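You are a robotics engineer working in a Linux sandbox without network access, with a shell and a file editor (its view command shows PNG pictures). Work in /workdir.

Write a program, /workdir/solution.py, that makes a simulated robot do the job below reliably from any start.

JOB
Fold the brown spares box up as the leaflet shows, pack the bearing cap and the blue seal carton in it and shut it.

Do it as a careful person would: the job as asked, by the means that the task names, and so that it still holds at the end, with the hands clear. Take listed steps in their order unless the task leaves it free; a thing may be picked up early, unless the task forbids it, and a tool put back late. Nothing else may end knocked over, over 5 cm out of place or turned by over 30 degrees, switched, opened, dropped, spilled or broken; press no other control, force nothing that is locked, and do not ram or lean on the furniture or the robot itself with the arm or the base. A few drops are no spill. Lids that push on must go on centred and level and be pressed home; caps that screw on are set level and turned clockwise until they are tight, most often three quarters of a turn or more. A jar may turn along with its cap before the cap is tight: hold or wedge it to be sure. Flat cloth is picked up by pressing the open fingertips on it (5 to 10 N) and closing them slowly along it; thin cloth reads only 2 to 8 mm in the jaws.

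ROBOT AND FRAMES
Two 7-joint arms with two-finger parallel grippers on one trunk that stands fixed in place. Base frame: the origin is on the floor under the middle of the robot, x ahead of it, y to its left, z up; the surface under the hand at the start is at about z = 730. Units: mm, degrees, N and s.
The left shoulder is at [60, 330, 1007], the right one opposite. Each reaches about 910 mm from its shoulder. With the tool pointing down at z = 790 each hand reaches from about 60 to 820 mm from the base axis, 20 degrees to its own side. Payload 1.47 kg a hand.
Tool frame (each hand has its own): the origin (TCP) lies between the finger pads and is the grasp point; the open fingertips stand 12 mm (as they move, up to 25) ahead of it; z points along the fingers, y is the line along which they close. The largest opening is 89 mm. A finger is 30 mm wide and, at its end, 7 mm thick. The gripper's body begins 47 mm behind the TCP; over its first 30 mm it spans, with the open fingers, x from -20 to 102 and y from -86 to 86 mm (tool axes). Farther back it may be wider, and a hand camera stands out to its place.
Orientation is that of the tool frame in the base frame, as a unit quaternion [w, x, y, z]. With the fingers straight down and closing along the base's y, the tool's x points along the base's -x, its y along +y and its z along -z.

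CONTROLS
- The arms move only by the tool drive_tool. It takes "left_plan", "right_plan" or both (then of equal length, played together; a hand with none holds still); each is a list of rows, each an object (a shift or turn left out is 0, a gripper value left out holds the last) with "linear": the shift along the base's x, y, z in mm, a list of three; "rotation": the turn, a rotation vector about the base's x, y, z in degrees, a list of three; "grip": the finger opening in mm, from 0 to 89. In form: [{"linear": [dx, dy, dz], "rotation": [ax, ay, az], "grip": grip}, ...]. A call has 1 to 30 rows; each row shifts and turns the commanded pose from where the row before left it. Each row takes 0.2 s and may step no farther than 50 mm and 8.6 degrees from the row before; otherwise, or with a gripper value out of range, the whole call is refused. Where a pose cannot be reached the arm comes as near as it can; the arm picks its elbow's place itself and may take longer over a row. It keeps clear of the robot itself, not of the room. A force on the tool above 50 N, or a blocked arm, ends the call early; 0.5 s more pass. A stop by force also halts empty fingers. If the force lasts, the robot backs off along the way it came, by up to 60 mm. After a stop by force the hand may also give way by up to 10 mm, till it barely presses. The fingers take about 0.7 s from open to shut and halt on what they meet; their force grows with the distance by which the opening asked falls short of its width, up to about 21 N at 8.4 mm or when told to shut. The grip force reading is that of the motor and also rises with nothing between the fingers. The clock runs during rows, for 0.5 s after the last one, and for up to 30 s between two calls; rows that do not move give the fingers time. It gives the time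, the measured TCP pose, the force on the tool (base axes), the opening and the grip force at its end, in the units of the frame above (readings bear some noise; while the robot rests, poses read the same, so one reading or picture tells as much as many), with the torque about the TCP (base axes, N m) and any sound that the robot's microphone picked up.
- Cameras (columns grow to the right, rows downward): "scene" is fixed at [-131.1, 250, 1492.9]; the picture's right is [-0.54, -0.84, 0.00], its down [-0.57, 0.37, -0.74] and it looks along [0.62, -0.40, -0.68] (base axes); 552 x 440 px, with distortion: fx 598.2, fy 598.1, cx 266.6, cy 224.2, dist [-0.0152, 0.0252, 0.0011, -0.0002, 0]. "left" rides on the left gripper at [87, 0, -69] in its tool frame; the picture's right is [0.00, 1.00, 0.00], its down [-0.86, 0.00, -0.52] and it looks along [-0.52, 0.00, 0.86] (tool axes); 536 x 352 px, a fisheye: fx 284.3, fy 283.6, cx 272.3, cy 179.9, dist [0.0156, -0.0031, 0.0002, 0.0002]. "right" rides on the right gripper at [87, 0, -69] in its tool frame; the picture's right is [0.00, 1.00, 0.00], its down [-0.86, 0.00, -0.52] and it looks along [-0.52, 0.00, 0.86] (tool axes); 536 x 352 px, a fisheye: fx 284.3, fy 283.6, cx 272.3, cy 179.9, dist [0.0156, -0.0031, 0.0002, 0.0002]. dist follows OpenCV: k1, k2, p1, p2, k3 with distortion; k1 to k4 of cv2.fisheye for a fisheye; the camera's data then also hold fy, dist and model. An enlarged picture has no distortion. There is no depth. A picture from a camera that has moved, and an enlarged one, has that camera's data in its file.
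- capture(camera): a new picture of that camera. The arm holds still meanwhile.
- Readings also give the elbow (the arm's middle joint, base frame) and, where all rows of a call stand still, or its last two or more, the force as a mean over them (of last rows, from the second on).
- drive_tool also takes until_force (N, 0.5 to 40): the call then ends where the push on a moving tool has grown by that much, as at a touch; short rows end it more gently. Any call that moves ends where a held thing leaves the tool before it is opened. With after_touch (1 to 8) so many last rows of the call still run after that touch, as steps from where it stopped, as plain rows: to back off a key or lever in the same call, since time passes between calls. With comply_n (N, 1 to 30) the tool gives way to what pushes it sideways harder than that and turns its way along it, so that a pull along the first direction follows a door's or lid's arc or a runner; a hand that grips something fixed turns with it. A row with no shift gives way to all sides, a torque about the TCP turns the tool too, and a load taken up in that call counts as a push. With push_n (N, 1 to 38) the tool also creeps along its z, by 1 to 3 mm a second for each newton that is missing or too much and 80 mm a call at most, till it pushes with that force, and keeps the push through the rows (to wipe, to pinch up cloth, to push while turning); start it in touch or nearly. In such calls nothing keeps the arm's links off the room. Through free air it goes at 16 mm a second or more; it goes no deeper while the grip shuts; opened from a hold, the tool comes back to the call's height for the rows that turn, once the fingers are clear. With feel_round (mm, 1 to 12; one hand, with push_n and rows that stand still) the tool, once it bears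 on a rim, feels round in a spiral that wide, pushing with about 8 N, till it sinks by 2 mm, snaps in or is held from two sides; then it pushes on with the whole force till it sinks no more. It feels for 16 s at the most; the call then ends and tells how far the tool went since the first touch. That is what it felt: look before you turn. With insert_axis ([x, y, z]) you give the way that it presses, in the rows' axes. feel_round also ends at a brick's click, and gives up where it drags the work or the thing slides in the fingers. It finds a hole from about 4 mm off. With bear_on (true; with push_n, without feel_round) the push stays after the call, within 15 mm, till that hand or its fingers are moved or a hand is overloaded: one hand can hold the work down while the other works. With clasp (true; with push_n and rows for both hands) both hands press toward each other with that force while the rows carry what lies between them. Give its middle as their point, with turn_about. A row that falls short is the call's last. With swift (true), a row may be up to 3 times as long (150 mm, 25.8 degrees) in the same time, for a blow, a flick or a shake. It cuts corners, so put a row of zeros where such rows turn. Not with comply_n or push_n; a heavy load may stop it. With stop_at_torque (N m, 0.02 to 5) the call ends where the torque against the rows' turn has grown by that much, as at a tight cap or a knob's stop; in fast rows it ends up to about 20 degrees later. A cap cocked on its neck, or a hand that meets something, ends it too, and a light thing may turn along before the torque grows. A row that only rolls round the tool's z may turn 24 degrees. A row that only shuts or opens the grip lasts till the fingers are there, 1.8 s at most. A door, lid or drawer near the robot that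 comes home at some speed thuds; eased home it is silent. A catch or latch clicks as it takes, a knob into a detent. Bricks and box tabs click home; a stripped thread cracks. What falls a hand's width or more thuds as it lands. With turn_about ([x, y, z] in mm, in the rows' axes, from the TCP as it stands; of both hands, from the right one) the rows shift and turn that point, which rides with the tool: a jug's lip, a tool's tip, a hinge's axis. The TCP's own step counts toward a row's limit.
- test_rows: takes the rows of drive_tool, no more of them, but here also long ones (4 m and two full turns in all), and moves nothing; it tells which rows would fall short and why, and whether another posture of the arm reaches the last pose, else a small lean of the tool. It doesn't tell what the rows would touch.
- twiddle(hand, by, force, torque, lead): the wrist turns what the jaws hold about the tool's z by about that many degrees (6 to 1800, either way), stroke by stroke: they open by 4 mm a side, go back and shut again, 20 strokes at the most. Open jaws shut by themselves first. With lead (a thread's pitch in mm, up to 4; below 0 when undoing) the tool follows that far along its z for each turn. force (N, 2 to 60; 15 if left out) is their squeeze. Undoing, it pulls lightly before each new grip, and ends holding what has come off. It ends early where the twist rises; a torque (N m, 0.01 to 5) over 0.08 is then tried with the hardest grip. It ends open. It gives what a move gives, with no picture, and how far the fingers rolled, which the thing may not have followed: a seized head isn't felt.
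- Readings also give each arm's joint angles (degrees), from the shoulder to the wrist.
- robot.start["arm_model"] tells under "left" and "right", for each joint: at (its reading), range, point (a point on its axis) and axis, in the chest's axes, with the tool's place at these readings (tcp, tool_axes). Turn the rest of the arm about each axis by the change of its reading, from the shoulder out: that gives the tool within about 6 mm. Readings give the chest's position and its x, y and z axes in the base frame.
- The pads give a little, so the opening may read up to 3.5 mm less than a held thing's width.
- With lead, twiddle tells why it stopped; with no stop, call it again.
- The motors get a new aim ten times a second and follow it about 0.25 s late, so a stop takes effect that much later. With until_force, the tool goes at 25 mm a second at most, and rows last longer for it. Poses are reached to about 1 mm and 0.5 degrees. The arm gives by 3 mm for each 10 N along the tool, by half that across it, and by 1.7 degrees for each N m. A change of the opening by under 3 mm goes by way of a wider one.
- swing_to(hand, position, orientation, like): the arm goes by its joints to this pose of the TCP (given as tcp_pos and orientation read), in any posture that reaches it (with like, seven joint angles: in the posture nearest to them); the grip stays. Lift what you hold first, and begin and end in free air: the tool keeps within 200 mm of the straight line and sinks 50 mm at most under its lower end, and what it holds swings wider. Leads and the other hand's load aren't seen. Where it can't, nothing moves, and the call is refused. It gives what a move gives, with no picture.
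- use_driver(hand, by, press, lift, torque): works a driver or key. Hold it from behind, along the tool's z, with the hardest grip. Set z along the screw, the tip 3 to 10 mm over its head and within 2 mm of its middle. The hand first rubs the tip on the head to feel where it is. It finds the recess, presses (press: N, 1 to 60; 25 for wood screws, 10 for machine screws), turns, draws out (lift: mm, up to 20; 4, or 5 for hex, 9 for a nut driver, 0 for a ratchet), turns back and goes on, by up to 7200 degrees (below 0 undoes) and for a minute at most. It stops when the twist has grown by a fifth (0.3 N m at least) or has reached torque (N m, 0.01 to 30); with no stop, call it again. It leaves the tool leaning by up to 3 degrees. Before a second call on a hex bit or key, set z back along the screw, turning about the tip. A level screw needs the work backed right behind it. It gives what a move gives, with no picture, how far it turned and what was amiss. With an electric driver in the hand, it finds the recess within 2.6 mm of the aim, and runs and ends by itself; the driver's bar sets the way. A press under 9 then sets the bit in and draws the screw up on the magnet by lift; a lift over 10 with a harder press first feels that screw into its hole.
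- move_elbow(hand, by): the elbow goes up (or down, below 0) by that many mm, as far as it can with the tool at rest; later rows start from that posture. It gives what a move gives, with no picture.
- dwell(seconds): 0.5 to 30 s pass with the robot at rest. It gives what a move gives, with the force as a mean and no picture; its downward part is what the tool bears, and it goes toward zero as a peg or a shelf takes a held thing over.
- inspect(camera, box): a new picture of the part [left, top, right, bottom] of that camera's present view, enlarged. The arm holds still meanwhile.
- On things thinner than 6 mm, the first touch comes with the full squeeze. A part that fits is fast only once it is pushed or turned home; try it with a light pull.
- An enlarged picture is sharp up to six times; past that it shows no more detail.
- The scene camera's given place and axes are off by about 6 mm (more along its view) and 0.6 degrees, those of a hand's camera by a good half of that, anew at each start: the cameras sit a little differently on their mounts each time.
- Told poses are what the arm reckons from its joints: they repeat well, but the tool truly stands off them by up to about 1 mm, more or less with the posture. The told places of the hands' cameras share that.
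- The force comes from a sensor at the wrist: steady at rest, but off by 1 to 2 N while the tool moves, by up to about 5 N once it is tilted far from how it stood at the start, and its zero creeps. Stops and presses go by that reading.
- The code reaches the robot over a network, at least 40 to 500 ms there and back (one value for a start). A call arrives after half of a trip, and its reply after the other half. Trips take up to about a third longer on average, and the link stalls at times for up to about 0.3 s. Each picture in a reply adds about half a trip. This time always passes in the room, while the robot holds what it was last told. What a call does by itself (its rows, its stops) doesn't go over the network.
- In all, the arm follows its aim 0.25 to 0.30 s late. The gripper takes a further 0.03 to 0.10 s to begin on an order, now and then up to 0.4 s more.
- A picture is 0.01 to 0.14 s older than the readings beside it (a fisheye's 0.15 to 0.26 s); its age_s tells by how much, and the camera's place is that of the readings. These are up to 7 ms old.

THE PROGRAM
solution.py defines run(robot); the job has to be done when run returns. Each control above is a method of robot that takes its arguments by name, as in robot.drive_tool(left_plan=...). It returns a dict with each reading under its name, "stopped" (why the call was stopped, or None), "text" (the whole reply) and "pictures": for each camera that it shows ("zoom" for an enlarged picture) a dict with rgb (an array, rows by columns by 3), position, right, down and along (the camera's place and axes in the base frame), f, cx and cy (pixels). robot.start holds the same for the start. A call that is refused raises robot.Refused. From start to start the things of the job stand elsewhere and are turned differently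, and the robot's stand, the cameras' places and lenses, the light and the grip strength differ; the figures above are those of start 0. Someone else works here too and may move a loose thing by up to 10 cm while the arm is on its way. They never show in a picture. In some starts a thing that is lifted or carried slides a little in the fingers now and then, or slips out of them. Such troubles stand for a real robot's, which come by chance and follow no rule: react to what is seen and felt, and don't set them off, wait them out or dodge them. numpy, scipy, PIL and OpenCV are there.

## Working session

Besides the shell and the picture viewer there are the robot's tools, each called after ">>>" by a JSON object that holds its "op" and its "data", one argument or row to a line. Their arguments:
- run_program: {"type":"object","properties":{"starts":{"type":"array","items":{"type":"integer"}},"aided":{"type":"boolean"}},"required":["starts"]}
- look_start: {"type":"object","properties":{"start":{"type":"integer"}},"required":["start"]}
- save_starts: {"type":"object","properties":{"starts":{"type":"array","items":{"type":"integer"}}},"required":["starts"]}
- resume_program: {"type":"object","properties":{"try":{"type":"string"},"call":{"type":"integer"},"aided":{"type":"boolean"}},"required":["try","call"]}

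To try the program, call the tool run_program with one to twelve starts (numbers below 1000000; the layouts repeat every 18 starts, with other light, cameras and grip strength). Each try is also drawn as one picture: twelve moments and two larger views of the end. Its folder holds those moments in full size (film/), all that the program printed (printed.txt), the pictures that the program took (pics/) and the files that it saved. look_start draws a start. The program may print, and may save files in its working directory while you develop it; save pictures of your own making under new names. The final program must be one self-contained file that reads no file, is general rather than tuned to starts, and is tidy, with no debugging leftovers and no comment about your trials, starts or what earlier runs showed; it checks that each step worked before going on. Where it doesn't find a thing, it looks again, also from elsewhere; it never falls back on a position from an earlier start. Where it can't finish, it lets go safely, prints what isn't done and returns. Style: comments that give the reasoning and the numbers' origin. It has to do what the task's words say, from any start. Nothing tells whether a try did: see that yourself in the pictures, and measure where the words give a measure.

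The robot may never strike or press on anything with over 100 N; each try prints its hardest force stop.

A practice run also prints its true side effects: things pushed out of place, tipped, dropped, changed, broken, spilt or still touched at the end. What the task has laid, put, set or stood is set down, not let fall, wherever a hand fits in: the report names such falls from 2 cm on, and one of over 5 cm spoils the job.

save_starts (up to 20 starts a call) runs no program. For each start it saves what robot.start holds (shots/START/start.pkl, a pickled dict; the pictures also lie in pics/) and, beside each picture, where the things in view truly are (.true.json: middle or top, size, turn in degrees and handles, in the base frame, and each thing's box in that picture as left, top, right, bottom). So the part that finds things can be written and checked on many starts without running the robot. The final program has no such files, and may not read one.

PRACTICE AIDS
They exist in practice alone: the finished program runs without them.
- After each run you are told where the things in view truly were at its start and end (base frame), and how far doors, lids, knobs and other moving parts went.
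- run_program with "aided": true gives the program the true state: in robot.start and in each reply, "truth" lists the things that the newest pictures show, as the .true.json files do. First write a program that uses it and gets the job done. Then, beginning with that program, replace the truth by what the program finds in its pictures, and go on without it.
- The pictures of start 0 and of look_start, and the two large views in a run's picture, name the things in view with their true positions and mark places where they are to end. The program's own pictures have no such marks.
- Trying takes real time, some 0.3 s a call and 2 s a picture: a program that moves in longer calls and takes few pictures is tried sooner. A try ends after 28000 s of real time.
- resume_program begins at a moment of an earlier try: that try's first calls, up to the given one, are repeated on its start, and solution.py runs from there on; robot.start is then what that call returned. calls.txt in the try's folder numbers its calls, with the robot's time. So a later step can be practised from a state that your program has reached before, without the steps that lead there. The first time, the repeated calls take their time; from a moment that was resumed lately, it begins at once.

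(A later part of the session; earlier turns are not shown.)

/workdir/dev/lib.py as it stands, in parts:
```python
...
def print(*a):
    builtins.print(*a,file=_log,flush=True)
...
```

```bash
cd /workdir && cat dev/lib.py && cat solution.py && ls runs
```

```text
import numpy as np, time, pickle
from scipy.spatial.transform import Rotation as Rot
np.set_printoptions(precision=1,suppress=True,linewidth=200)
def unit(v):
    v=np.asarray(v,float); return v/np.linalg.norm(v)
def q2R(q): return Rot.from_quat([q[1],q[2],q[3],q[0]]).as_matrix()
def R2q(R):
    x,y,z,w=Rot.from_matrix(R).as_quat(); return [w,x,y,z]
def rot(axis,deg): return Rot.from_rotvec(unit(axis)*np.radians(deg)).as_matrix()
def Rx(d): return rot([1,0,0],d)
def Ry(d): return rot([0,1,0],d)
def Rz(d): return rot([0,0,1],d)
DOWN=np.diag([-1.,1,-1])
def rv(R): return np.degrees(Rot.from_matrix(R).as_rotvec())
class Bot:
    def __init__(s,robot):
        s.r=robot; s.last=robot.start; s.truth={}
        s.note(robot.start)
    def note(s,r):
        if 'left_tcp_pos' in r: s.last=r
        for t in r.get('truth') or []: s.truth[t['name'].replace('brown spares box ','')]=t
        return r
    def pose(s,h): return np.array(s.last[h+'_tcp_pos'],float), q2R(s.last[h+'_orientation'])
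    def force(s,h): return np.array(s.last[h+'_force'],float)
    def rows(s,h,wps,step=40,turn=8):
        p,R=s.pose(h); out=[]
        for w in wps:
            p1,R1=np.asarray(w[0],float),w[1]
            g=w[2] if len(w)>2 else None
            d=p1-p; a=rv(R1@R.T)
            n=max(1,int(np.ceil(max(np.linalg.norm(d)/step,np.linalg.norm(a)/turn))))
            for i in range(n):
                row={'linear':(d/n).tolist(),'rotation':(a/n).tolist()}
                if g is not None: row['grip']=float(g)
                out.append(row)
            p,R=p1,R1
        return out
    def go(s,left=None,right=None,step=40,turn=8,**kw):
        pl={}
        if left is not None: pl['left_plan']=s.rows('left',left,step,turn)
        if right is not None: pl['right_plan']=s.rows('right',right,step,turn)
        n=max(len(v) for v in pl.values())
        for v in pl.values(): v+= [{'linear':[0,0,0]}]*(n-len(v))
        for i in range(0,n,30):
            r=s.note(s.r.drive_tool(**{k:v[i:i+30] for k,v in pl.items()},**kw))
            if r['stopped']: print('  STOPPED',r['stopped']); break
        return r
    def cap(s,c): return s.note(s.r.capture(camera=c))['pictures'][c]
    def zoom(s,c,box): return s.note(s.r.inspect(camera=c,box=[int(b) for b in box]))['pictures']['zoom']
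    def boxframe(s):
        d=s.truth; t=d['brown spares box']; a=t['yaw']+180
        return np.array([t['centre'][0],t['centre'][1],730.]),Rz(a)
    def angles(s):
        return {n:t['now'] for n,t in s.truth.items() if 'now' in t}
def project(pic,P):
    P=np.asarray(P,float); d=P-np.asarray(pic['position'])
    x=d@np.asarray(pic['right']); y=d@np.asarray(pic['down']); z=d@np.asarray(pic['along'])
    fx=pic['f']; fy=pic.get('fy',fx); m=pic.get('model')
    if m=='fisheye':
        r=np.hypot(x,y); th=np.arctan2(r,z); k=pic['dist']; t2=th*th
        s=th*(1+t2*(k[0]+t2*(k[1]+t2*(k[2]+t2*k[3]))))/np.maximum(r,1e-9); a,b=x*s,y*s
    else:
        z=np.maximum(z,1e-3); a,b=x/z,y/z
        if m=='radial':
            k1,k2,p1,p2,k3=pic['dist']; r2=a*a+b*b; s=1+r2*(k1+r2*(k2+r2*k3))
            a,b=a*s+2*p1*a*b+p2*(r2+2*a*a), b*s+p1*(r2+2*b*b)+2*p2*a*b
    return np.stack([fx*a+pic['cx'],fy*b+pic['cy']],-1)
def loadpic(path):
    import json
    from PIL import Image
    p=json.load(open(path[:-4]+'.json')); p={k:(np.array(v) if isinstance(v,list) else v) for k,v in p.items()}
    p['rgb']=np.array(Image.open(path).convert('RGB')); return p
SHORT={'left side':'Ls','right side':'Rs','left front ear':'LF','right front ear':'RF','left back ear':'LB','right back ear':'RB','front wall':'fw','wall top':'wt','inner wall':'iw','back wall':'bw','lid':'lid','left lid wing':'Lw','right lid wing':'Rw','lid flap':'fl'}
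def report(b,tag,c=None,B=None,hands=('left','right')):
    if c is None: c,B=np.zeros(3),np.eye(3)
    a=b.angles(); t=b.truth.get('brown spares box',{})
    s=f"{b.last['clock']:6.1f} {tag:10s}"
    for h in hands:
        p,R=b.pose(h); s+=f" {h[0]}tip{(p+25*R[:,2]-c)@B} F{b.force(h)@B}"
    s+=' | '+' '.join(f'{v}={a[k]:.0f}' for k,v in SHORT.items() if k in a and abs(a[k])>.6)
    if t: s+=f" | {t['centre']} {t['yaw']} {t['tilt']}"
    print(s)
def rodr(a,t):
    K=np.array([[0,-a[2],a[1]],[a[2],0,-a[0]],[-a[1],a[0],0]]); return np.eye(3)+np.sin(t)*K+(1-np.cos(t))*K@K
class Kin:
    def __init__(s,start,h):
        if 'arm_model' not in start: start=pickle.load(open('/workdir/shots/9/start.pkl','rb'))
        m=start['arm_model'][h]; s.h=h; o=np.array(start['chest position']); C=np.array(start['chest axes']).T
        s.q0=np.array(m['at']); s.lim=np.array(m['range']); s.P=np.array(m['point'])@C.T+o
        s.A=np.array([unit(a) for a in np.array(m['axis'])@C.T]); s.p=C@np.array(m['tcp'])+o; s.R=C@np.array(m['tool_axes']).T
    def fk(s,q):
        R=np.eye(3); t=np.zeros(3); P=[];A=[]
        for i in range(7):
            P.append(R@s.P[i]+t); A.append(R@s.A[i])
            Q=rodr(s.A[i],np.radians(q[i]-s.q0[i])); t=t+R@(s.P[i]-Q@s.P[i]); R=R@Q
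        return R@s.p+t,R@s.R,np.array(P),np.array(A)
    def ik(s,p,R,q=None,q3=0):
        if q is None:
            d=p-250*R[:,2]-s.P[0]; az=np.degrees(np.arctan2(d[1],d[0])); taz=np.degrees(np.arctan2(R[1,0],R[0,0]))
            sg=1 if s.h=='left' else -1
            q=np.array([-sg*az,15,0,100,0,60,sg*((taz-az+180)%360-180)])
        q=np.array(q,float)
        for i in range(60):
            pp,RR,P,A=s.fk(q); e=np.r_[(p-pp)/300,Rot.from_matrix(R@RR.T).as_rotvec()]
            J=np.vstack([np.cross(A,pp-P).T/300,A.T]); Ji=J.T@np.linalg.inv(J@J.T+1e-3*np.eye(6))
            n=np.zeros(7); n[2]=np.radians(q3-q[2])*.3
            dq=Ji@e+(np.eye(7)-np.linalg.pinv(J)@J)@n; dq*=min(1,.3/max(abs(dq).max(),1e-9))
            q=np.clip(q+np.degrees(dq),s.lim[:,0]+1,s.lim[:,1]-1)
            if abs(dq).max()<2e-4: break
        return q,np.linalg.norm(e)*300
def tool(az,lean=0,toward=0):
    """camera side at azimuth az; the hand's top leans by lean degrees toward azimuth toward"""
    return rot([-np.sin(np.radians(toward)),np.cos(np.radians(toward)),0],lean)@Rz(az-180)@DOWN
def tipz(g): return np.interp(g,[0,15,30,45,60,75,89],[25,25.4,25,23.7,21.3,17.5,12])
import builtins
_log=open('log.txt','a') if __import__('os').path.exists('.link') else None
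def print(*a):
    builtins.print(*a,file=_log,flush=True)
class Ex(Bot):
    """experiments in the box's frame; places are those of the fingertips' middle"""
    def __init__(s,robot,frame=None):
        super().__init__(robot); s.K={h:Kin(robot.start,h) for h in('left','right')}
        s.f={'left':0,'right':0}
        s.c,s.B=frame if frame is not None else s.boxframe()
    def T(s,p,R,g=0,f=0,x=0): return (s.c+s.B@np.array(p,float)-s.B@R@[x,f*g/2,tipz(g)],s.B@R,g)
    def note(s,r):
        for k in r:
            if 'reach' in k or 'short' in k: print('   !!',k,r[k])
        return super().note(r)
    def swing(s,h,p,R,*a):
        P,RR,_=s.T(p,R,*a); q,e=s.K[h].ik(P,RR)
        s.note(s.r.swing_to(hand=h,position=P.tolist(),orientation=R2q(RR),like=q.tolist()))
        print('swing',h,q,round(e,1),s.last[h+'_joint angles'],s.last['stopped'])
    def D(s,h,lin,n=1,g=None,**kw):
        row={'linear':(s.B@np.array(lin,float)).tolist()}
        if g is not None: row['grip']=g
        r=s.note(s.r.drive_tool(**{h+'_plan':[row]*n},**kw))
        if r['stopped']: print('   stopped:',r['stopped'][:75]) if 'as was asked' not in r['stopped'] else None
        return r
    def M(s,h,*wps,**kw): return s.go(**{h:[s.T(*w) for w in wps]},**kw)
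    def tip(s,h):
        p,R=s.pose(h); g=s.last[h+'_gripper_width']; return (p+R@[0,s.f[h]*g/2,tipz(g)]-s.c)@s.B
    def rep(s,tag,hands=('left','right')):
        a=s.angles(); t=s.truth.get('brown spares box',{}); o=f"{s.last['clock']:6.1f} {tag:8s}"
        for h in hands: o+=f" {h[0]}{s.tip(h)} F{s.force(h)@s.B}"
        o+=' | '+' '.join(f'{v}={a[k]:.0f}' for k,v in SHORT.items() if k in a and abs(a[k])>.6)
        if t: o+=f" | {(np.array(t['centre'])-s.c)@s.B} {t['yaw']:.0f} {t['tilt']}"
        print(o)
class Ex2(Ex):
    """keeps the commanded pose, so that rows are exact steps between planned poses"""
    def __init__(s,*a):
        super().__init__(*a); s.cmd={h:s.pose(h) for h in ('left','right')}
    def sync(s,h): s.cmd[h]=s.pose(h)
    def P(s,p,R,loc): return s.c+s.B@np.array(p,float)-s.B@R@np.array(loc,float),s.B@R
    def at(s,h,loc):
        p,R=s.pose(h); return (p+R@np.array(loc,float)-s.c)@s.B
    def path(s,h,wps,step=40,turn=8,**kw):
        """wps: (TCP, R[, grip]) in the base frame"""
        p,R=s.cmd[h]; rows=[]; cm=[]
        for w in wps:
            d=w[0]-p; a=rv(w[1]@R.T); n=max(1,int(np.ceil(max(np.linalg.norm(d)/step,np.linalg.norm(a)/turn))))
            for i in range(n):
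                row={'linear':(d/n).tolist(),'rotation':(a/n).tolist()}
                if len(w)>2 and w[2] is not None: row['grip']=float(w[2])
                rows.append(row)
            p,R=w[0],w[1]
        for i in range(0,len(rows),30):
            r=s.note(s.r.drive_tool(**{h+'_plan':rows[i:i+30]},**kw))
            if r['stopped']:
                if 'as was asked' not in r['stopped']: print('  STOP',r['stopped'][:100])
                s.sync(h); return r
        s.cmd[h]=(p,R); return r
    def shift(s,h,d,g=None,**kw):
        p,R=s.cmd[h]; return s.path(h,[(p+s.B@np.array(d,float),R,g)],**kw)
    def swingto(s,h,P,R):
        q,e=s.K[h].ik(P,R); s.note(s.r.swing_to(hand=h,position=P.tolist(),orientation=R2q(R),like=q.tolist())); s.sync(h)
        print('swing',h,q,round(e,1),s.last['stopped'])
    def w(s,h): return s.last[h+'_gripper_width']
    def st(s,tag,h,loc=None):
        a=s.angles(); t=s.truth.get('brown spares box',{}); g=s.w(h)
        o=f"{s.last['clock']:6.1f} {tag:7s} {h[0]}{s.at(h,loc(g) if loc else [0,0,tipz(g)])} F{s.force(h)@s.B} T{np.array(s.last[h+'_ft_torque'])@s.B*100} g{g} {s.last[h+'_grasp_force']}"
        o+=' | '+' '.join(f'{v}={a[k]:.0f}' for k,v in SHORT.items() if k in a and abs(a[k])>.6)
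        if t: o+=f" | {((np.array(t['centre'])-s.c)@s.B)[:2]} {t['yaw']:.0f} {t['tilt']}"
        print(o)
HINGE={'right side':((-101.5,0),180,51.5),'left side':((101.5,0),0,51.5),'right lid wing':((-97,-232),180,44.5),'left lid wing':((97,-232),0,44.5),'lid flap':((0,-300.6),-90,44.5),'inner wall':((0,144.4),90,50.4)}
def truthframe(b):
    """box frame from the truth, refined with all flat pivots in view"""
    t={x['name'].replace('brown spares box ',''):x for x in b.last.get('truth') or []} or b.truth
    ref={'right side':(-101.5,0),'left side':(101.5,0),'front wall':(0,86.6),'back wall':(0,-86.6)}
    if abs(t.get('back wall',{'now':9})['now'])<2:
        ref['lid']=(0,-137.5)
        if abs(t.get('lid',{'now':9})['now'])<2: ref.update({'lid flap':(0,-300.6),'left lid wing':(97,-219.2),'right lid wing':(-97,-219.2)})
    A=[(0,0)]+[ref[n] for n in ref if n in t]; Q=[t['brown spares box']['centre'][:2]]+[t[n]['pivot'][:2] for n in ref if n in t]
    A=np.array(A,float);Q=np.array(Q,float); a=A-A.mean(0); q=Q-Q.mean(0)
    ang=np.degrees(np.arctan2((a[:,0]*q[:,1]-a[:,1]*q[:,0]).sum(),(a*q).sum())); B=Rz(ang)
    return np.r_[Q.mean(0)-B[:2,:2]@A.mean(0),730.],B
def hingeframe(b,name):
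    """frame on the hinge: -x points out toward the panel's edge"""
    c,B=truthframe(b); (x,y),az,L=HINGE[name]
    b.c=c+B@[x,y,0]; b.B=B@Rz(az-180); return L
def press(b,h,N,bias,loc=None):
    b.path(h,[b.cmd[h]]*4,push_n=N,insert_axis=[0,0,-1])
import sys; sys.path.insert(0,'/workdir/dev')
from lib import *
def stroke(b,h,name,camside,lean,d,N,sq,top,th0=0,first=False):
    L=hingeframe(b,name); print(name,dict(lean=lean,d=d,N=N,sq=sq,top=top,th0=th0))
    R0=tool(90*camside,lean,-90*camside); f=1 if R0[0,1]<0 else -1
    cx=-15 if lean else 0
    inner=lambda g:[cx,-f*g/2,tipz(g)-.5]
    outer=lambda g:[cx,f*g/2,tipz(g)-.5]
    g=d+L+4; R=Ry(-np.degrees(2.8/g))@R0
    if first: b.swingto(h,*b.P([d,0,150],R,inner(g)))
    b.path(h,[(*b.P([d,0,120],R,inner(g)),g),b.P([d,0,8],R,inner(g))]); F0=b.force(h)
    b.shift(h,[0,0,-12],step=2,until_force=3)
    for i in range(4):
        F=(b.force(h)-F0)@b.B
        if abs(F[2]-N)<3 and np.hypot(*F[:2])<3: break
        b.shift(h,[F[0]/2,F[1]/2,-(N-F[2])/3.2],step=3); b.st('press',h,outer)
    p,_=b.cmd[h]; piv=(p+b.B@R@inner(g)-b.c)@b.B
    def edge(th): 
        e=np.array([d+L*np.cos(np.radians(th)),L*np.sin(np.radians(th))]); return e
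    e0=edge(th0); h0=e0[1]
    def state(th):
        e=edge(th); r=np.hypot(*e); gg=np.sqrt(r*r-h0*h0); return gg,np.degrees(np.arctan2(e[1],e[0])-np.arctan2(h0,gg))
    gc=e0[0]
    b.path(h,[(*b.P(piv,R,inner(gc)),gc-sq)]*3); b.st('squeeze',h,outer)
    A=np.arange(th0,top+1,4.)[1:]
    for k in range(0,len(A),3):
        b.path(h,[(*b.P(piv,Ry(state(th)[1])@R,inner(state(th)[0])),state(th)[0]-sq) for th in A[k:k+3]]); b.st(f'th{A[k:k+3][-1]:.0f}',h,outer)
        if b.angles().get(name,9)<2: break
    b.sync(h); p,RR=b.cmd[h]; gw=b.w(h)
    b.path(h,[(p+[0,0,2],RR)]); b.path(h,[(p+[0,0,5],RR,min(89,gw+25)),(p+[0,0,8],RR,min(89,gw+25)),(p+[0,0,90],RR)]); b.st('off',h,outer)
def run(robot):
    b=Ex2(robot); t0=time.time(); h='right'
    b.path('left',[(np.array([400,350,1000.]),DOWN)])
    stroke(b,h,'right side',1,0,10,28,8,52,first=True)
    stroke(b,h,'left side',-1,25,10,28,8,48)
    stroke(b,h,'left lid wing',-1,45,10,28,8,44)
    stroke(b,h,'right lid wing',1,12,10,28,8,52)
    print(time.time()-t0)
002_start14
003_start14
004_start14
005_start9
006_start9
007_start9
008_start9
009_start9
010_start9
011_start9
012_start9
013_start9
014_start9
015_start9
016_start9
```

```bash
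cd /workdir && cat runs/016_start9/log.txt | cut -c1-170; ls runs/016_start9 runs/016_start9/film tmp; cat shots/9/pics/000_scene.true.json | head -c 6000
```

```text
right side {'lean': 0, 'd': 10, 'N': 28, 'sq': 8, 'top': 52, 'th0': 0}
swing right [ 54.3  -2.9  -0.1 132.6  -2.9  49.2 -24.7] 0.0 None
  10.9 press   r[-55.7   0.2   0.4] F[-1.5 -9.1 19.4] T[-15.2  18.8  12. ] g68.4 7.6 |  | [101.5  -0. ] 171 0
  12.1 press   r[-55.9   0.1   0.4] F[-1.7 -0.2 18.5] T[-17.8  16.4   0. ] g68.4 6.4 |  | [101.5  -0. ] 171 0
  13.3 press   r[-57.    0.1  -0. ] F[-1.9 -3.4 25. ] T[-24.7  15.2   1. ] g69.9 10.3 |  | [101.5  -0. ] 171 0
  14.3 press   r[-57.7   0.1  -0.1] F[-2.4 -1.  26.1] T[-28.2  17.7 -10. ] g70.5 10.9 |  | [101.5  -0. ] 171 0
  16.3 squeeze r[-52.1   0.6   0.6] F[-6.7 -2.  31.2] T[-37.4  43.6 -14. ] g57.1 11.0 |  | [100.4   0.8] 171 0
  18.3 th12    r[-51.6   0.4   7.6] F[-6.9  0.3 24.4] T[-21.5 -61.2  -8. ] g60.0 20.3 | Rs=8 | [100.4   0.8] 171 0
  STOP stopped in row 3 (right hand): the held thing left the tool; the commanded pose is now the measured 
  20.1 th24    r[-45.   -5.8   7.4] F[-1.3 -0.5  2.3] T[ 2.4 -8.7 -3. ] g53.1 0.1 |  | [105.3  -4.5] 171 0
  23.1 off     r[-55.1  -5.9 106.2] F[ 0.1 -0.6  0.4] T[ 8.4 -1.7 -2. ] g78.3 0.2 |  | [108.4  -5. ] 171 0
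left side {'lean': 25, 'd': 10, 'N': 28, 'sq': 8, 'top': 48, 'th0': 0}
  29.2 press   r[-58.5  -0.7   0.1] F[ 3.   1.5 12.1] T[13.2  0.1  1. ] g67.6 4.2 |  | [101.9   0.1] 171 0
  30.9 press   r[-59.3  -0.7  -0.2] F[ 3.4  0.9 18.3] T[ 15.6 -21.8  -6. ] g68.7 6.0 |  | [101.9   0.1] 171 0
  32.1 press   r[-59.6  -0.9  -0.4] F[ 3.3  0.9 22. ] T[ 17.4 -26.6  -8. ] g69.6 8.4 |  | [101.9   0.1] 171 0
  33.2 press   r[-60.   -0.9  -0.3] F[ 3.7  0.4 24.6] T[ 19.  -30.4 -11. ] g70.5 9.1 |  | [101.9   0.1] 171 0
  35.2 squeeze r[-52.5  -0.9   0.3] F[ 4.2  3.  27.3] T[ 23.4 -38.8   0. ] g58.3 13.2 |  | [99.9 -0.2] 171 0
  36.6 th12    r[-51.8  -1.1  10. ] F[ 1.4  0.4 25.9] T[ 18.3 -77.1  -9. ] g58.9 14.0 | Ls=11 | [99.9 -0.2] 171 0
  38.6 th24    r[-51.2   0.3  14.7] F[-4.3 -2.4 13.3] T[  5.7  -4.2 -13. ] g60.0 12.6 | Ls=14 | [101.9   0.1] 171 0
  STOP stopped in row 3 (right hand): the held thing left the tool; the commanded pose is now the measured 
  40.2 th36    r[-40.5   1.6  11.7] F[ 0.5 -0.6  2.8] T[  9.6   9.6 -10. ] g52.8 0.1 | Ls=3 | [113.8   8. ] 174 0
  41.7 th48    r[-33.5   1.   22.4] F[-1.1  0.2  8.3] T[ 15.5 -14.7 -17. ] g51.9 0.2 | Ls=3 | [114.8   8.2] 174 0
  44.5 off     r[-37.    3.4 118.2] F[ 1.  -0.3  0.3] T[ 6.8  8.2 -9. ] g76.8 0.1 | Ls=3 | [126.3  12.1] 174 0
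left lid wing {'lean': 45, 'd': 10, 'N': 28, 'sq': 8, 'top': 44, 'th0': 0}
  50.2 press   r[-47.1  -1.3  -0.2] F[ 5.9  1.  20.6] T[  4.6   4.5 -17. ] g60.3 5.0 | Ls=3 | [  97.2 -231.6] 174 0
  51.4 press   r[-47.2  -1.2  -0.2] F[ 3.  -0.6 26.7] T[ -3.4  -6.4 -17. ] g60.3 4.7 | Ls=3 | [  97.2 -231.6] 174 0
  53.1 press   r[-47.4  -1.2  -0.1] F[ 1.7 -1.6 30.7] T[ -5.4  -6.6 -14. ] g61.5 6.9 | Ls=3 | [  97.2 -231.6] 174 0
  54.5 squeeze r[-43.8  -0.6   0.4] F[-4.2 -1.9 29.2] T[ -7.3   2.3 -18. ] g51.9 18.7 | Ls=3 | [  96.2 -231.7] 174 0
  55.9 th12    r[-43.2  -0.6   8.5] F[-6.5 -2.3 29.6] T[-12.5 -45.5 -15. ] g51.6 13.0 | Ls=3 Lw=12 | [  96.2 -231.7] 174 0
  57.9 th24    r[-40.6  -0.3  17.7] F[-5.2 -3.1 30. ] T[-13.5 -25.5 -30. ] g51.9 15.4 | Ls=3 Lw=24 | [  96.2 -231.7] 174 0
  59.9 th36    r[-35.3   1.4  20.7] F[-5.6 -0.7 17.9] T[  2.1   9.3 -29. ] g50.5 11.6 | Ls=3 Lw=26 | [ 101.2 -231.2] 174 0
  61.1 th44    r[-31.1   1.3  25.1] F[-4.4 -0.4 17. ] T[  2.2   8.3 -31. ] g50.8 11.6 | Ls=4 Lw=32 | [ 103.1 -231. ] 174 0
  63.9 off     r[-32.9   3.9 117.7] F[ 2.1 -0.7  1.1] T[ 16.8  12.8 -25. ] g75.7 0.0 | Ls=4 Lw=12 | [ 106.9 -228.6] 172 0
right lid wing {'lean': 12, 'd': 10, 'N': 28, 'sq': 8, 'top': 52, 'th0': 0}
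   !! right hand out of reach, approached as far as the arm can row 7 (row 7: the arm would meet the robot's body; short by 7.0 mm and 0.0 degrees)
   !! right hand out of reach, approached as far as the arm can row 6 (row 6: joint 3, 4 at its end (1 is at the shoulder); short by 4.0 mm and 0.0 degrees)
  70.9 press   r[-50.1   2.6  63.4] F[-0.5 -0.1  0. ] T[-0.  -7.1 -1. ] g58.9 0.1 | Ls=4 Lw=12 | [ 97.3 232.5] 172 0
   !! right hand out of reach, approached as far as the arm can row 2 (row 2: joint 3, 4 at its end (1 is at the shoulder); short by 4.0 mm and 0.0 degrees)
  72.1 press   r[-49.7   2.9  60.2] F[-0.4  0.1  0.2] T[-3.2 -6.5 -1. ] g58.9 0.1 | Ls=4 Lw=12 | [ 97.3 232.5] 172 0
  73.7 press   r[-48.8   3.   52.1] F[-0.4  0.1  0.2] T[-3.2 -6.5 -1. ] g58.9 0.1 | Ls=4 Lw=12 | [ 97.3 232.5] 172 0
  75.3 press   r[-47.7   3.1  43.3] F[-0.4 -0.1  0.2] T[-0.2 -6.1 -1. ] g58.9 0.0 | Ls=4 Lw=12 | [ 97.3 232.5] 172 0
  76.8 squeeze r[-40.7   2.9  42.5] F[-0.4 -0.1  0.4] T[-2.3 -5.4 -1. ] g46.7 0.1 | Ls=4 Lw=12 | [ 97.3 232.5] 172 0
  78.4 th12    r[-40.9   2.3  50.9] F[-0.4  0.  -0.1] T[-0.3 -5.1 -1. ] g46.7 0.0 | Ls=4 Lw=12 | [ 97.3 232.5] 172 0
  81.2 off     r[-53.    1.3 147.6] F[-0.4 -0.1  0.2] T[-0.2 -6.1 -2. ] g71.6 0.1 | Ls=4 Lw=12 | [ 97.3 232.5] 172 0
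81.22583484649658
runs/016_start9:
calls.txt
film
film.png
log.txt
pics
printed.txt
solution.py

runs/016_start9/film:
00_0s.png
01_6s.png
02_16s.png
03_23s.png
04_29s.png
05_35s.png
06_47s.png
07_53s.png
08_60s.png
09_67s.png
10_79s.png
11_81s.png

tmp:
a.png
b.png
sc0.png
sc1.png
sc2.png
{"time_s": 0.0, "things": [{"name": "brown spares box", "centre": [441.0, -4.0, 731.0], "size": [203.0, 173.0, 3.0], "yaw": 171.0, "tilt": 0, "foot_top_z": [730.0, 733.0], "box": [145, 207, 255, 284]}, {"name": "bearing cap", "centre": [689.0, 107.0, 742.0], "size": [80.0, 24.0, 24.0], "yaw": -1.0, "tilt": 0, "foot_top_z": [730.0, 754.0], "box": [250, 169, 281, 188]}, {"name": "brown spares box inside", "top": [441.0, -5.0, 733.0], "size": [176.0, 136.0], "yaw": 171.0}, {"name": "blue seal carton", "centre": [508.0, 283.0, 741.0], "size": [45.0, 45.0, 22.0], "yaw": 109.0, "tilt": 0, "foot_top_z": [730.0, 752.0], "box": [161, 155, 186, 176]}, {"name": "brown spares box back wall", "centre": [423.0, -115.0, 731.0], "moves": "turns", "axis": [-0.99, 0.16, 0.0], "pivot": [427.0, -89.0, 731.0], "now": -0.0, "shut_open": [90.0, 0.0], "box": [165, 256, 263, 303]}, {"name": "brown spares box left back ear", "centre": [549.0, -134.0, 731.0], "handles": [[535.0, -154.0, 731.0]], "moves": "turns", "axis": [-0.99, 0.16, 0.0], "pivot": [554.0, -106.0, 731.0], "now": 0.0, "shut_open": [90.0, 0.0], "box": [255, 248, 281, 274]}, {"name": "brown spares box lid", "centre": [406.0, -220.0, 731.0], "moves": "turns", "axis": [-0.99, 0.16, 0.0], "pivot": [419.0, -140.0, 731.0], "now": 0.0, "shut_open": [90.0, 0.0], "box": [172, 273, 294, 369]}, {"name": "brown spares box left side", "centre": [567.0, -24.0, 731.0], "moves": "turns", "axis": [-0.16, -0.99, 0.0], "pivot": [541.0, -20.0, 731.0], "now": 0.0, "shut_open":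 [90.0, 0.0], "box": [229, 202, 275, 255]}, {"name": "brown spares box left lid wing", "centre": [521.0, -242.0, 731.0], "handles": [[534.0, -256.0, 731.0]], "moves": "turns", "axis": [-0.16, -0.99, 0.0], "pivot": [502.0, -236.0, 731.0], "now": 0.0, "shut_open": [90.0, 0.0], "box": [262, 274, 308, 330]}, {"name": "brown spares box right back ear", "centre": [298.0, -94.0, 731.0], "handles": [[299.0, -116.0, 731.0]], "moves": "turns", "axis": [-0.99, 0.16, 0.0], "pivot": [302.0, -66.0, 731.0], "now": 0.0, "shut_open": [90.0, 0.0], "box": [140, 283, 170, 310]}, {"name": "brown spares box right lid wing", "centre": [290.0, -205.0, 731.0], "handles": [[273.0, -214.0, 731.0]], "moves": "turns", "axis": [0.16, 0.99, 0.0], "pivot": [310.0, -205.0, 731.0], "now": 0.0, "shut_open": [90.0, 0.0], "box": [158, 304, 195, 366]}, {"name": "brown spares box right side", "centre": [315.0, 16.0, 731.0], "moves": "turns", "axis": [0.16, 0.99, 0.0], "pivot": [341.0, 12.0, 731.0], "now": 0.0, "shut_open": [90.0, 0.0], "box": [124, 231, 164, 291]}, {"name": "brown spares box inner wall", "centre": [468.0, 164.0, 731.0], "handles": [[471.0, 181.0, 731.0]], "moves": "turns", "axis": [0.99, -0.16, 0.0], "pivot": [464.0, 139.0, 731.0], "now": -0.0, "shut_open": [90.0, 0.0], "box": [139, 182, 219, 214]}, {"name": "brown spares box wall top", "centre": [463.0, 136.0, 731.0], "moves": "turns", "axis": [0.99, -0.16, 0.0], "pivot": [463.0, 132.0, 731.0], "now": -0.0, "shut_open": [90.0, 0.0], "box": [141, 194, 220, 216]}, {"name": "brown spares box front wall", "centre": [459.0, 107.0, 731.0], "moves": "turns", "axis": [0.99, -0.16, 0.0], "pivot": [455.0, 82.0, 731.0], "now": -0.0, "shut_open": [90.0, 0.0], "box": [140, 195, 228, 230]}, {"name": "brown spares box lid flap", "centre": [390.0, -321.0, 731.0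], "handles": [[388.0, -335.0, 731.0]], "moves": "turns", "axis": [-0.99, 0.16, 0.0], "pivot": [393.0, -301.0, 731.0], "now": 0.0, "shut_open": [90.0, 0.0], "box": [199, 334, 295, 386]}]}
```

View /workdir/start0/pics/000_scene.png

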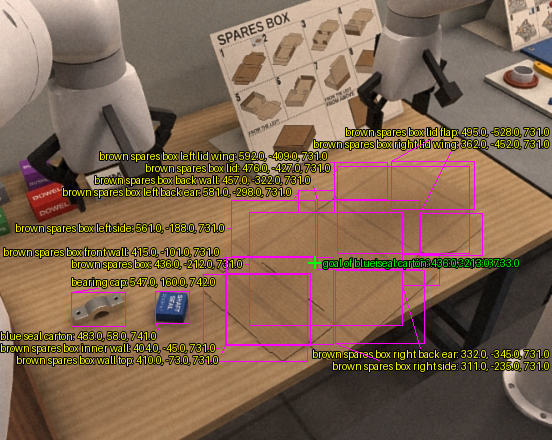

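```bash
cd /workdir && python3 -c "
import json,glob,numpy as np
for s in range(18):
    T={}
    for f in glob.glob(f'shots/{s}/pics/*.true.json'):
        for t in json.load(open(f))['things']: T[t['name']]=t
    b=T['brown spares box']; c=np.array(b['centre'][:2]); a=np.radians(b['yaw']+180); R=np.array([[np.cos(a),-np.sin(a)],[np.sin(a),np.cos(a)]])
    o=f\"{s:2d} c{c} yaw{(b['yaw']+360)%360-180:5.0f} \"
    for n in ('bearing cap','blue seal carton'):
        if n in T: o+=f\" {n[:4]} {np.array(T[n]['centre'][:2])} box{((np.array(T[n]['centre'][:2])-c)@R).round()}\"
    L=np.array([60,330]);Rr=np.array([60,-330])
    d=lambda p,S: int(np.linalg.norm(c+R@p-S))
    o+=f\" | L:base {d([0,0],L)} lid {d([0,-200],L)} R:front {d([0,195],Rr)} far {d([153,0],Rr)} nearwing {d([-141,-232],Rr)} at {(c+R@[-141,-232]).round()}\"
    print(o)
"; cat dev/ortho.py
```

```text
 0 c[ 436. -212.] yaw   11  bear [547. 160.] box[180. 344.] blue [483.  58.] box[ 98. 256.] | L:base 659 lid 846 R:front 458 far 546 nearwing 313 at [ 342. -467.]
 1 c[540. -25.] yaw   -6  bear [662. 188.] box[ 99. 225.] blue [652. 337.] box[ 74. 372.] | L:base 597 lid 719 R:front 706 far 695 nearwing 327 at [ 376. -241.]
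 2 c[ 635. -262.] yaw    6  bear [608.  -2.] box[  0. 261.] blue [569.  83.] box[-30. 350.] | L:base 825 lid 990 R:front 613 far 731 nearwing 492 at [ 519. -507.]
 3 c[ 455. -123.] yaw   17  bear [527. 169.] box[154. 258.] blue [343. 176.] box[-20. 319.] | L:base 601 lid 787 R:front 518 far 596 nearwing 332 at [ 388. -386.]
 4 c[ 442. -197.] yaw   13  bear [553. 180.] box[193. 342.] blue [403. 141.] box[ 38. 338.] | L:base 650 lid 838 R:front 467 far 556 nearwing 321 at [ 357. -455.]
 5 c[ 462. -151.] yaw   -7  bear [540. 170.] box[ 38. 328.] blue [665.  44.] box[178. 218.] | L:base 626 lid 777 R:front 565 far 576 nearwing 236 at [ 294. -364.]
 6 c[ 417. -201.] yaw  -26  bear [450.  87.] box[-97. 273.] blue [295. 138.] box[-258.  251.] | L:base 639 lid 760 R:front 536 far 498 nearwing 129 at [ 189. -348.]
 7 c[ 475. -197.] yaw  -44  bear [375.  50.] box[-244.  108.] blue [414. 161.] box[-293.  215.] | L:base 670 lid 725 R:front 614 far 525 nearwing 165 at [ 212. -266.]
 8 c[ 497. -330.] yaw  -14  bear [537. 137.] box[-74. 463.] blue [450. -36.] box[-117.  274.] | L:base 791 lid 938 R:front 519 far 586 nearwing 309 at [ 304. -521.]
 9 c[441.  -4.] yaw   -9  bear [689. 107.] box[228. 148.] blue [508. 283.] box[ 21. 294.] | L:base 506 lid 636 R:front 662 far 611 nearwing 237 at [ 265. -211.]
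10 c[ 487. -113.] yaw   10  bear [611. 147.] box[167. 235.] blue [368. 161.] box[-70. 291.] | L:base 615 lid 789 R:front 567 far 626 nearwing 330 at [ 388. -366.]
11 c[407. -27.] yaw   17  bear [320. 314.] box[ 17. 352.] blue [435. 273.] box[114. 279.] | L:base 497 lid 681 R:front 568 far 603 nearwing 282 at [ 340. -290.]
12 c[ 567. -110.] yaw  -16  bear [501. 120.] box[-127.  203.] blue [395.  47.] box[-209.  104.] | L:base 671 lid 777 R:front 693 far 677 nearwing 309 at [ 368. -294.]
13 c[ 508. -164.] yaw    9  bear [677. 141.] box[215. 275.] blue [515. 129.] box[ 53. 288.] | L:base 666 lid 841 R:front 550 far 628 nearwing 355 at [ 405. -415.]
14 c[ 493. -146.] yaw   -5  bear [739.  85.] box[225. 252.] blue [572.  98.] box[ 57. 250.] | L:base 643 lid 792 R:front 587 far 609 nearwing 274 at [ 332. -365.]
15 c[ 495. -163.] yaw  -32  bear [672. 158.] box[-20. 366.] blue [544. 105.] box[-100.  253.] | L:base 657 lid 739 R:front 632 far 571 nearwing 197 at [ 252. -285.]
16 c[520. -34.] yaw   -5  bear [403. 305.] box[-146.  328.] blue [596. 217.] box[ 54. 257.] | L:base 586 lid 716 R:front 684 far 674 nearwing 309 at [ 359. -253.]
17 c[ 382. -170.] yaw   17  bear [592.  -7.] box[248.  94.] blue [376.  94.] box[ 71. 254.] | L:base 594 lid 789 R:front 436 far 511 nearwing 275 at [ 315. -433.]
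import sys,glob,cv2
sys.path.insert(0,'/workdir/dev')
from lib import *
from PIL import Image
fs=sorted(glob.glob('runs/003_start14/pics/*zoom.png'))
c=np.array([493,-146.3,730.]);B=Rz(-5.0)
S=2.8
ys=np.arange(215,-365,-1/S); xs=np.arange(175,-175,-1/S)
X,Y=np.meshgrid(xs,ys,indexing='ij')
P=c+np.stack([X,Y,np.full_like(X,3)],-1)@B.T
acc=np.zeros(X.shape+(3,));W=np.zeros(X.shape)
for f in fs[:8]:
    p=loadpic(f); uv=project(p,P).astype(np.float32)
    im=cv2.remap(p['rgb'],uv[...,0],uv[...,1],cv2.INTER_CUBIC)
    h,w=p['rgb'].shape[:2]
    wt=np.clip(np.minimum(np.minimum(uv[...,0],w-1-uv[...,0]),np.minimum(uv[...,1],h-1-uv[...,1])),0,None)**6
    acc+=im*wt[...,None];W+=wt
im=(acc/np.maximum(W,1e-9)[...,None])
im=np.clip((im-60)*1.8,0,255).astype(np.uint8)
for x in range(-150,151,50):
    i=int((175-x)*S); cv2.line(im,(0,i),(15,i),(255,0,0)); cv2.putText(im,str(x),(16,i),0,.4,(255,0,0))
for y in range(-350,201,50):
    j=int((215-y)*S); cv2.line(im,(j,0),(j,15),(255,0,0)); cv2.putText(im,str(y),(j,26),0,.4,(255,0,0))
Image.fromarray(im).save('tmp/a.png')
fs=sorted(glob.glob('runs/003_start14/pics/*.png'))[-8:]
Wd=Image.new('RGB',(536*4,352*2))
for i,f in enumerate(fs): Wd.paste(Image.open(f),(536*(i//2),352*(i%2)))
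Wd.save('tmp/b.png')
```

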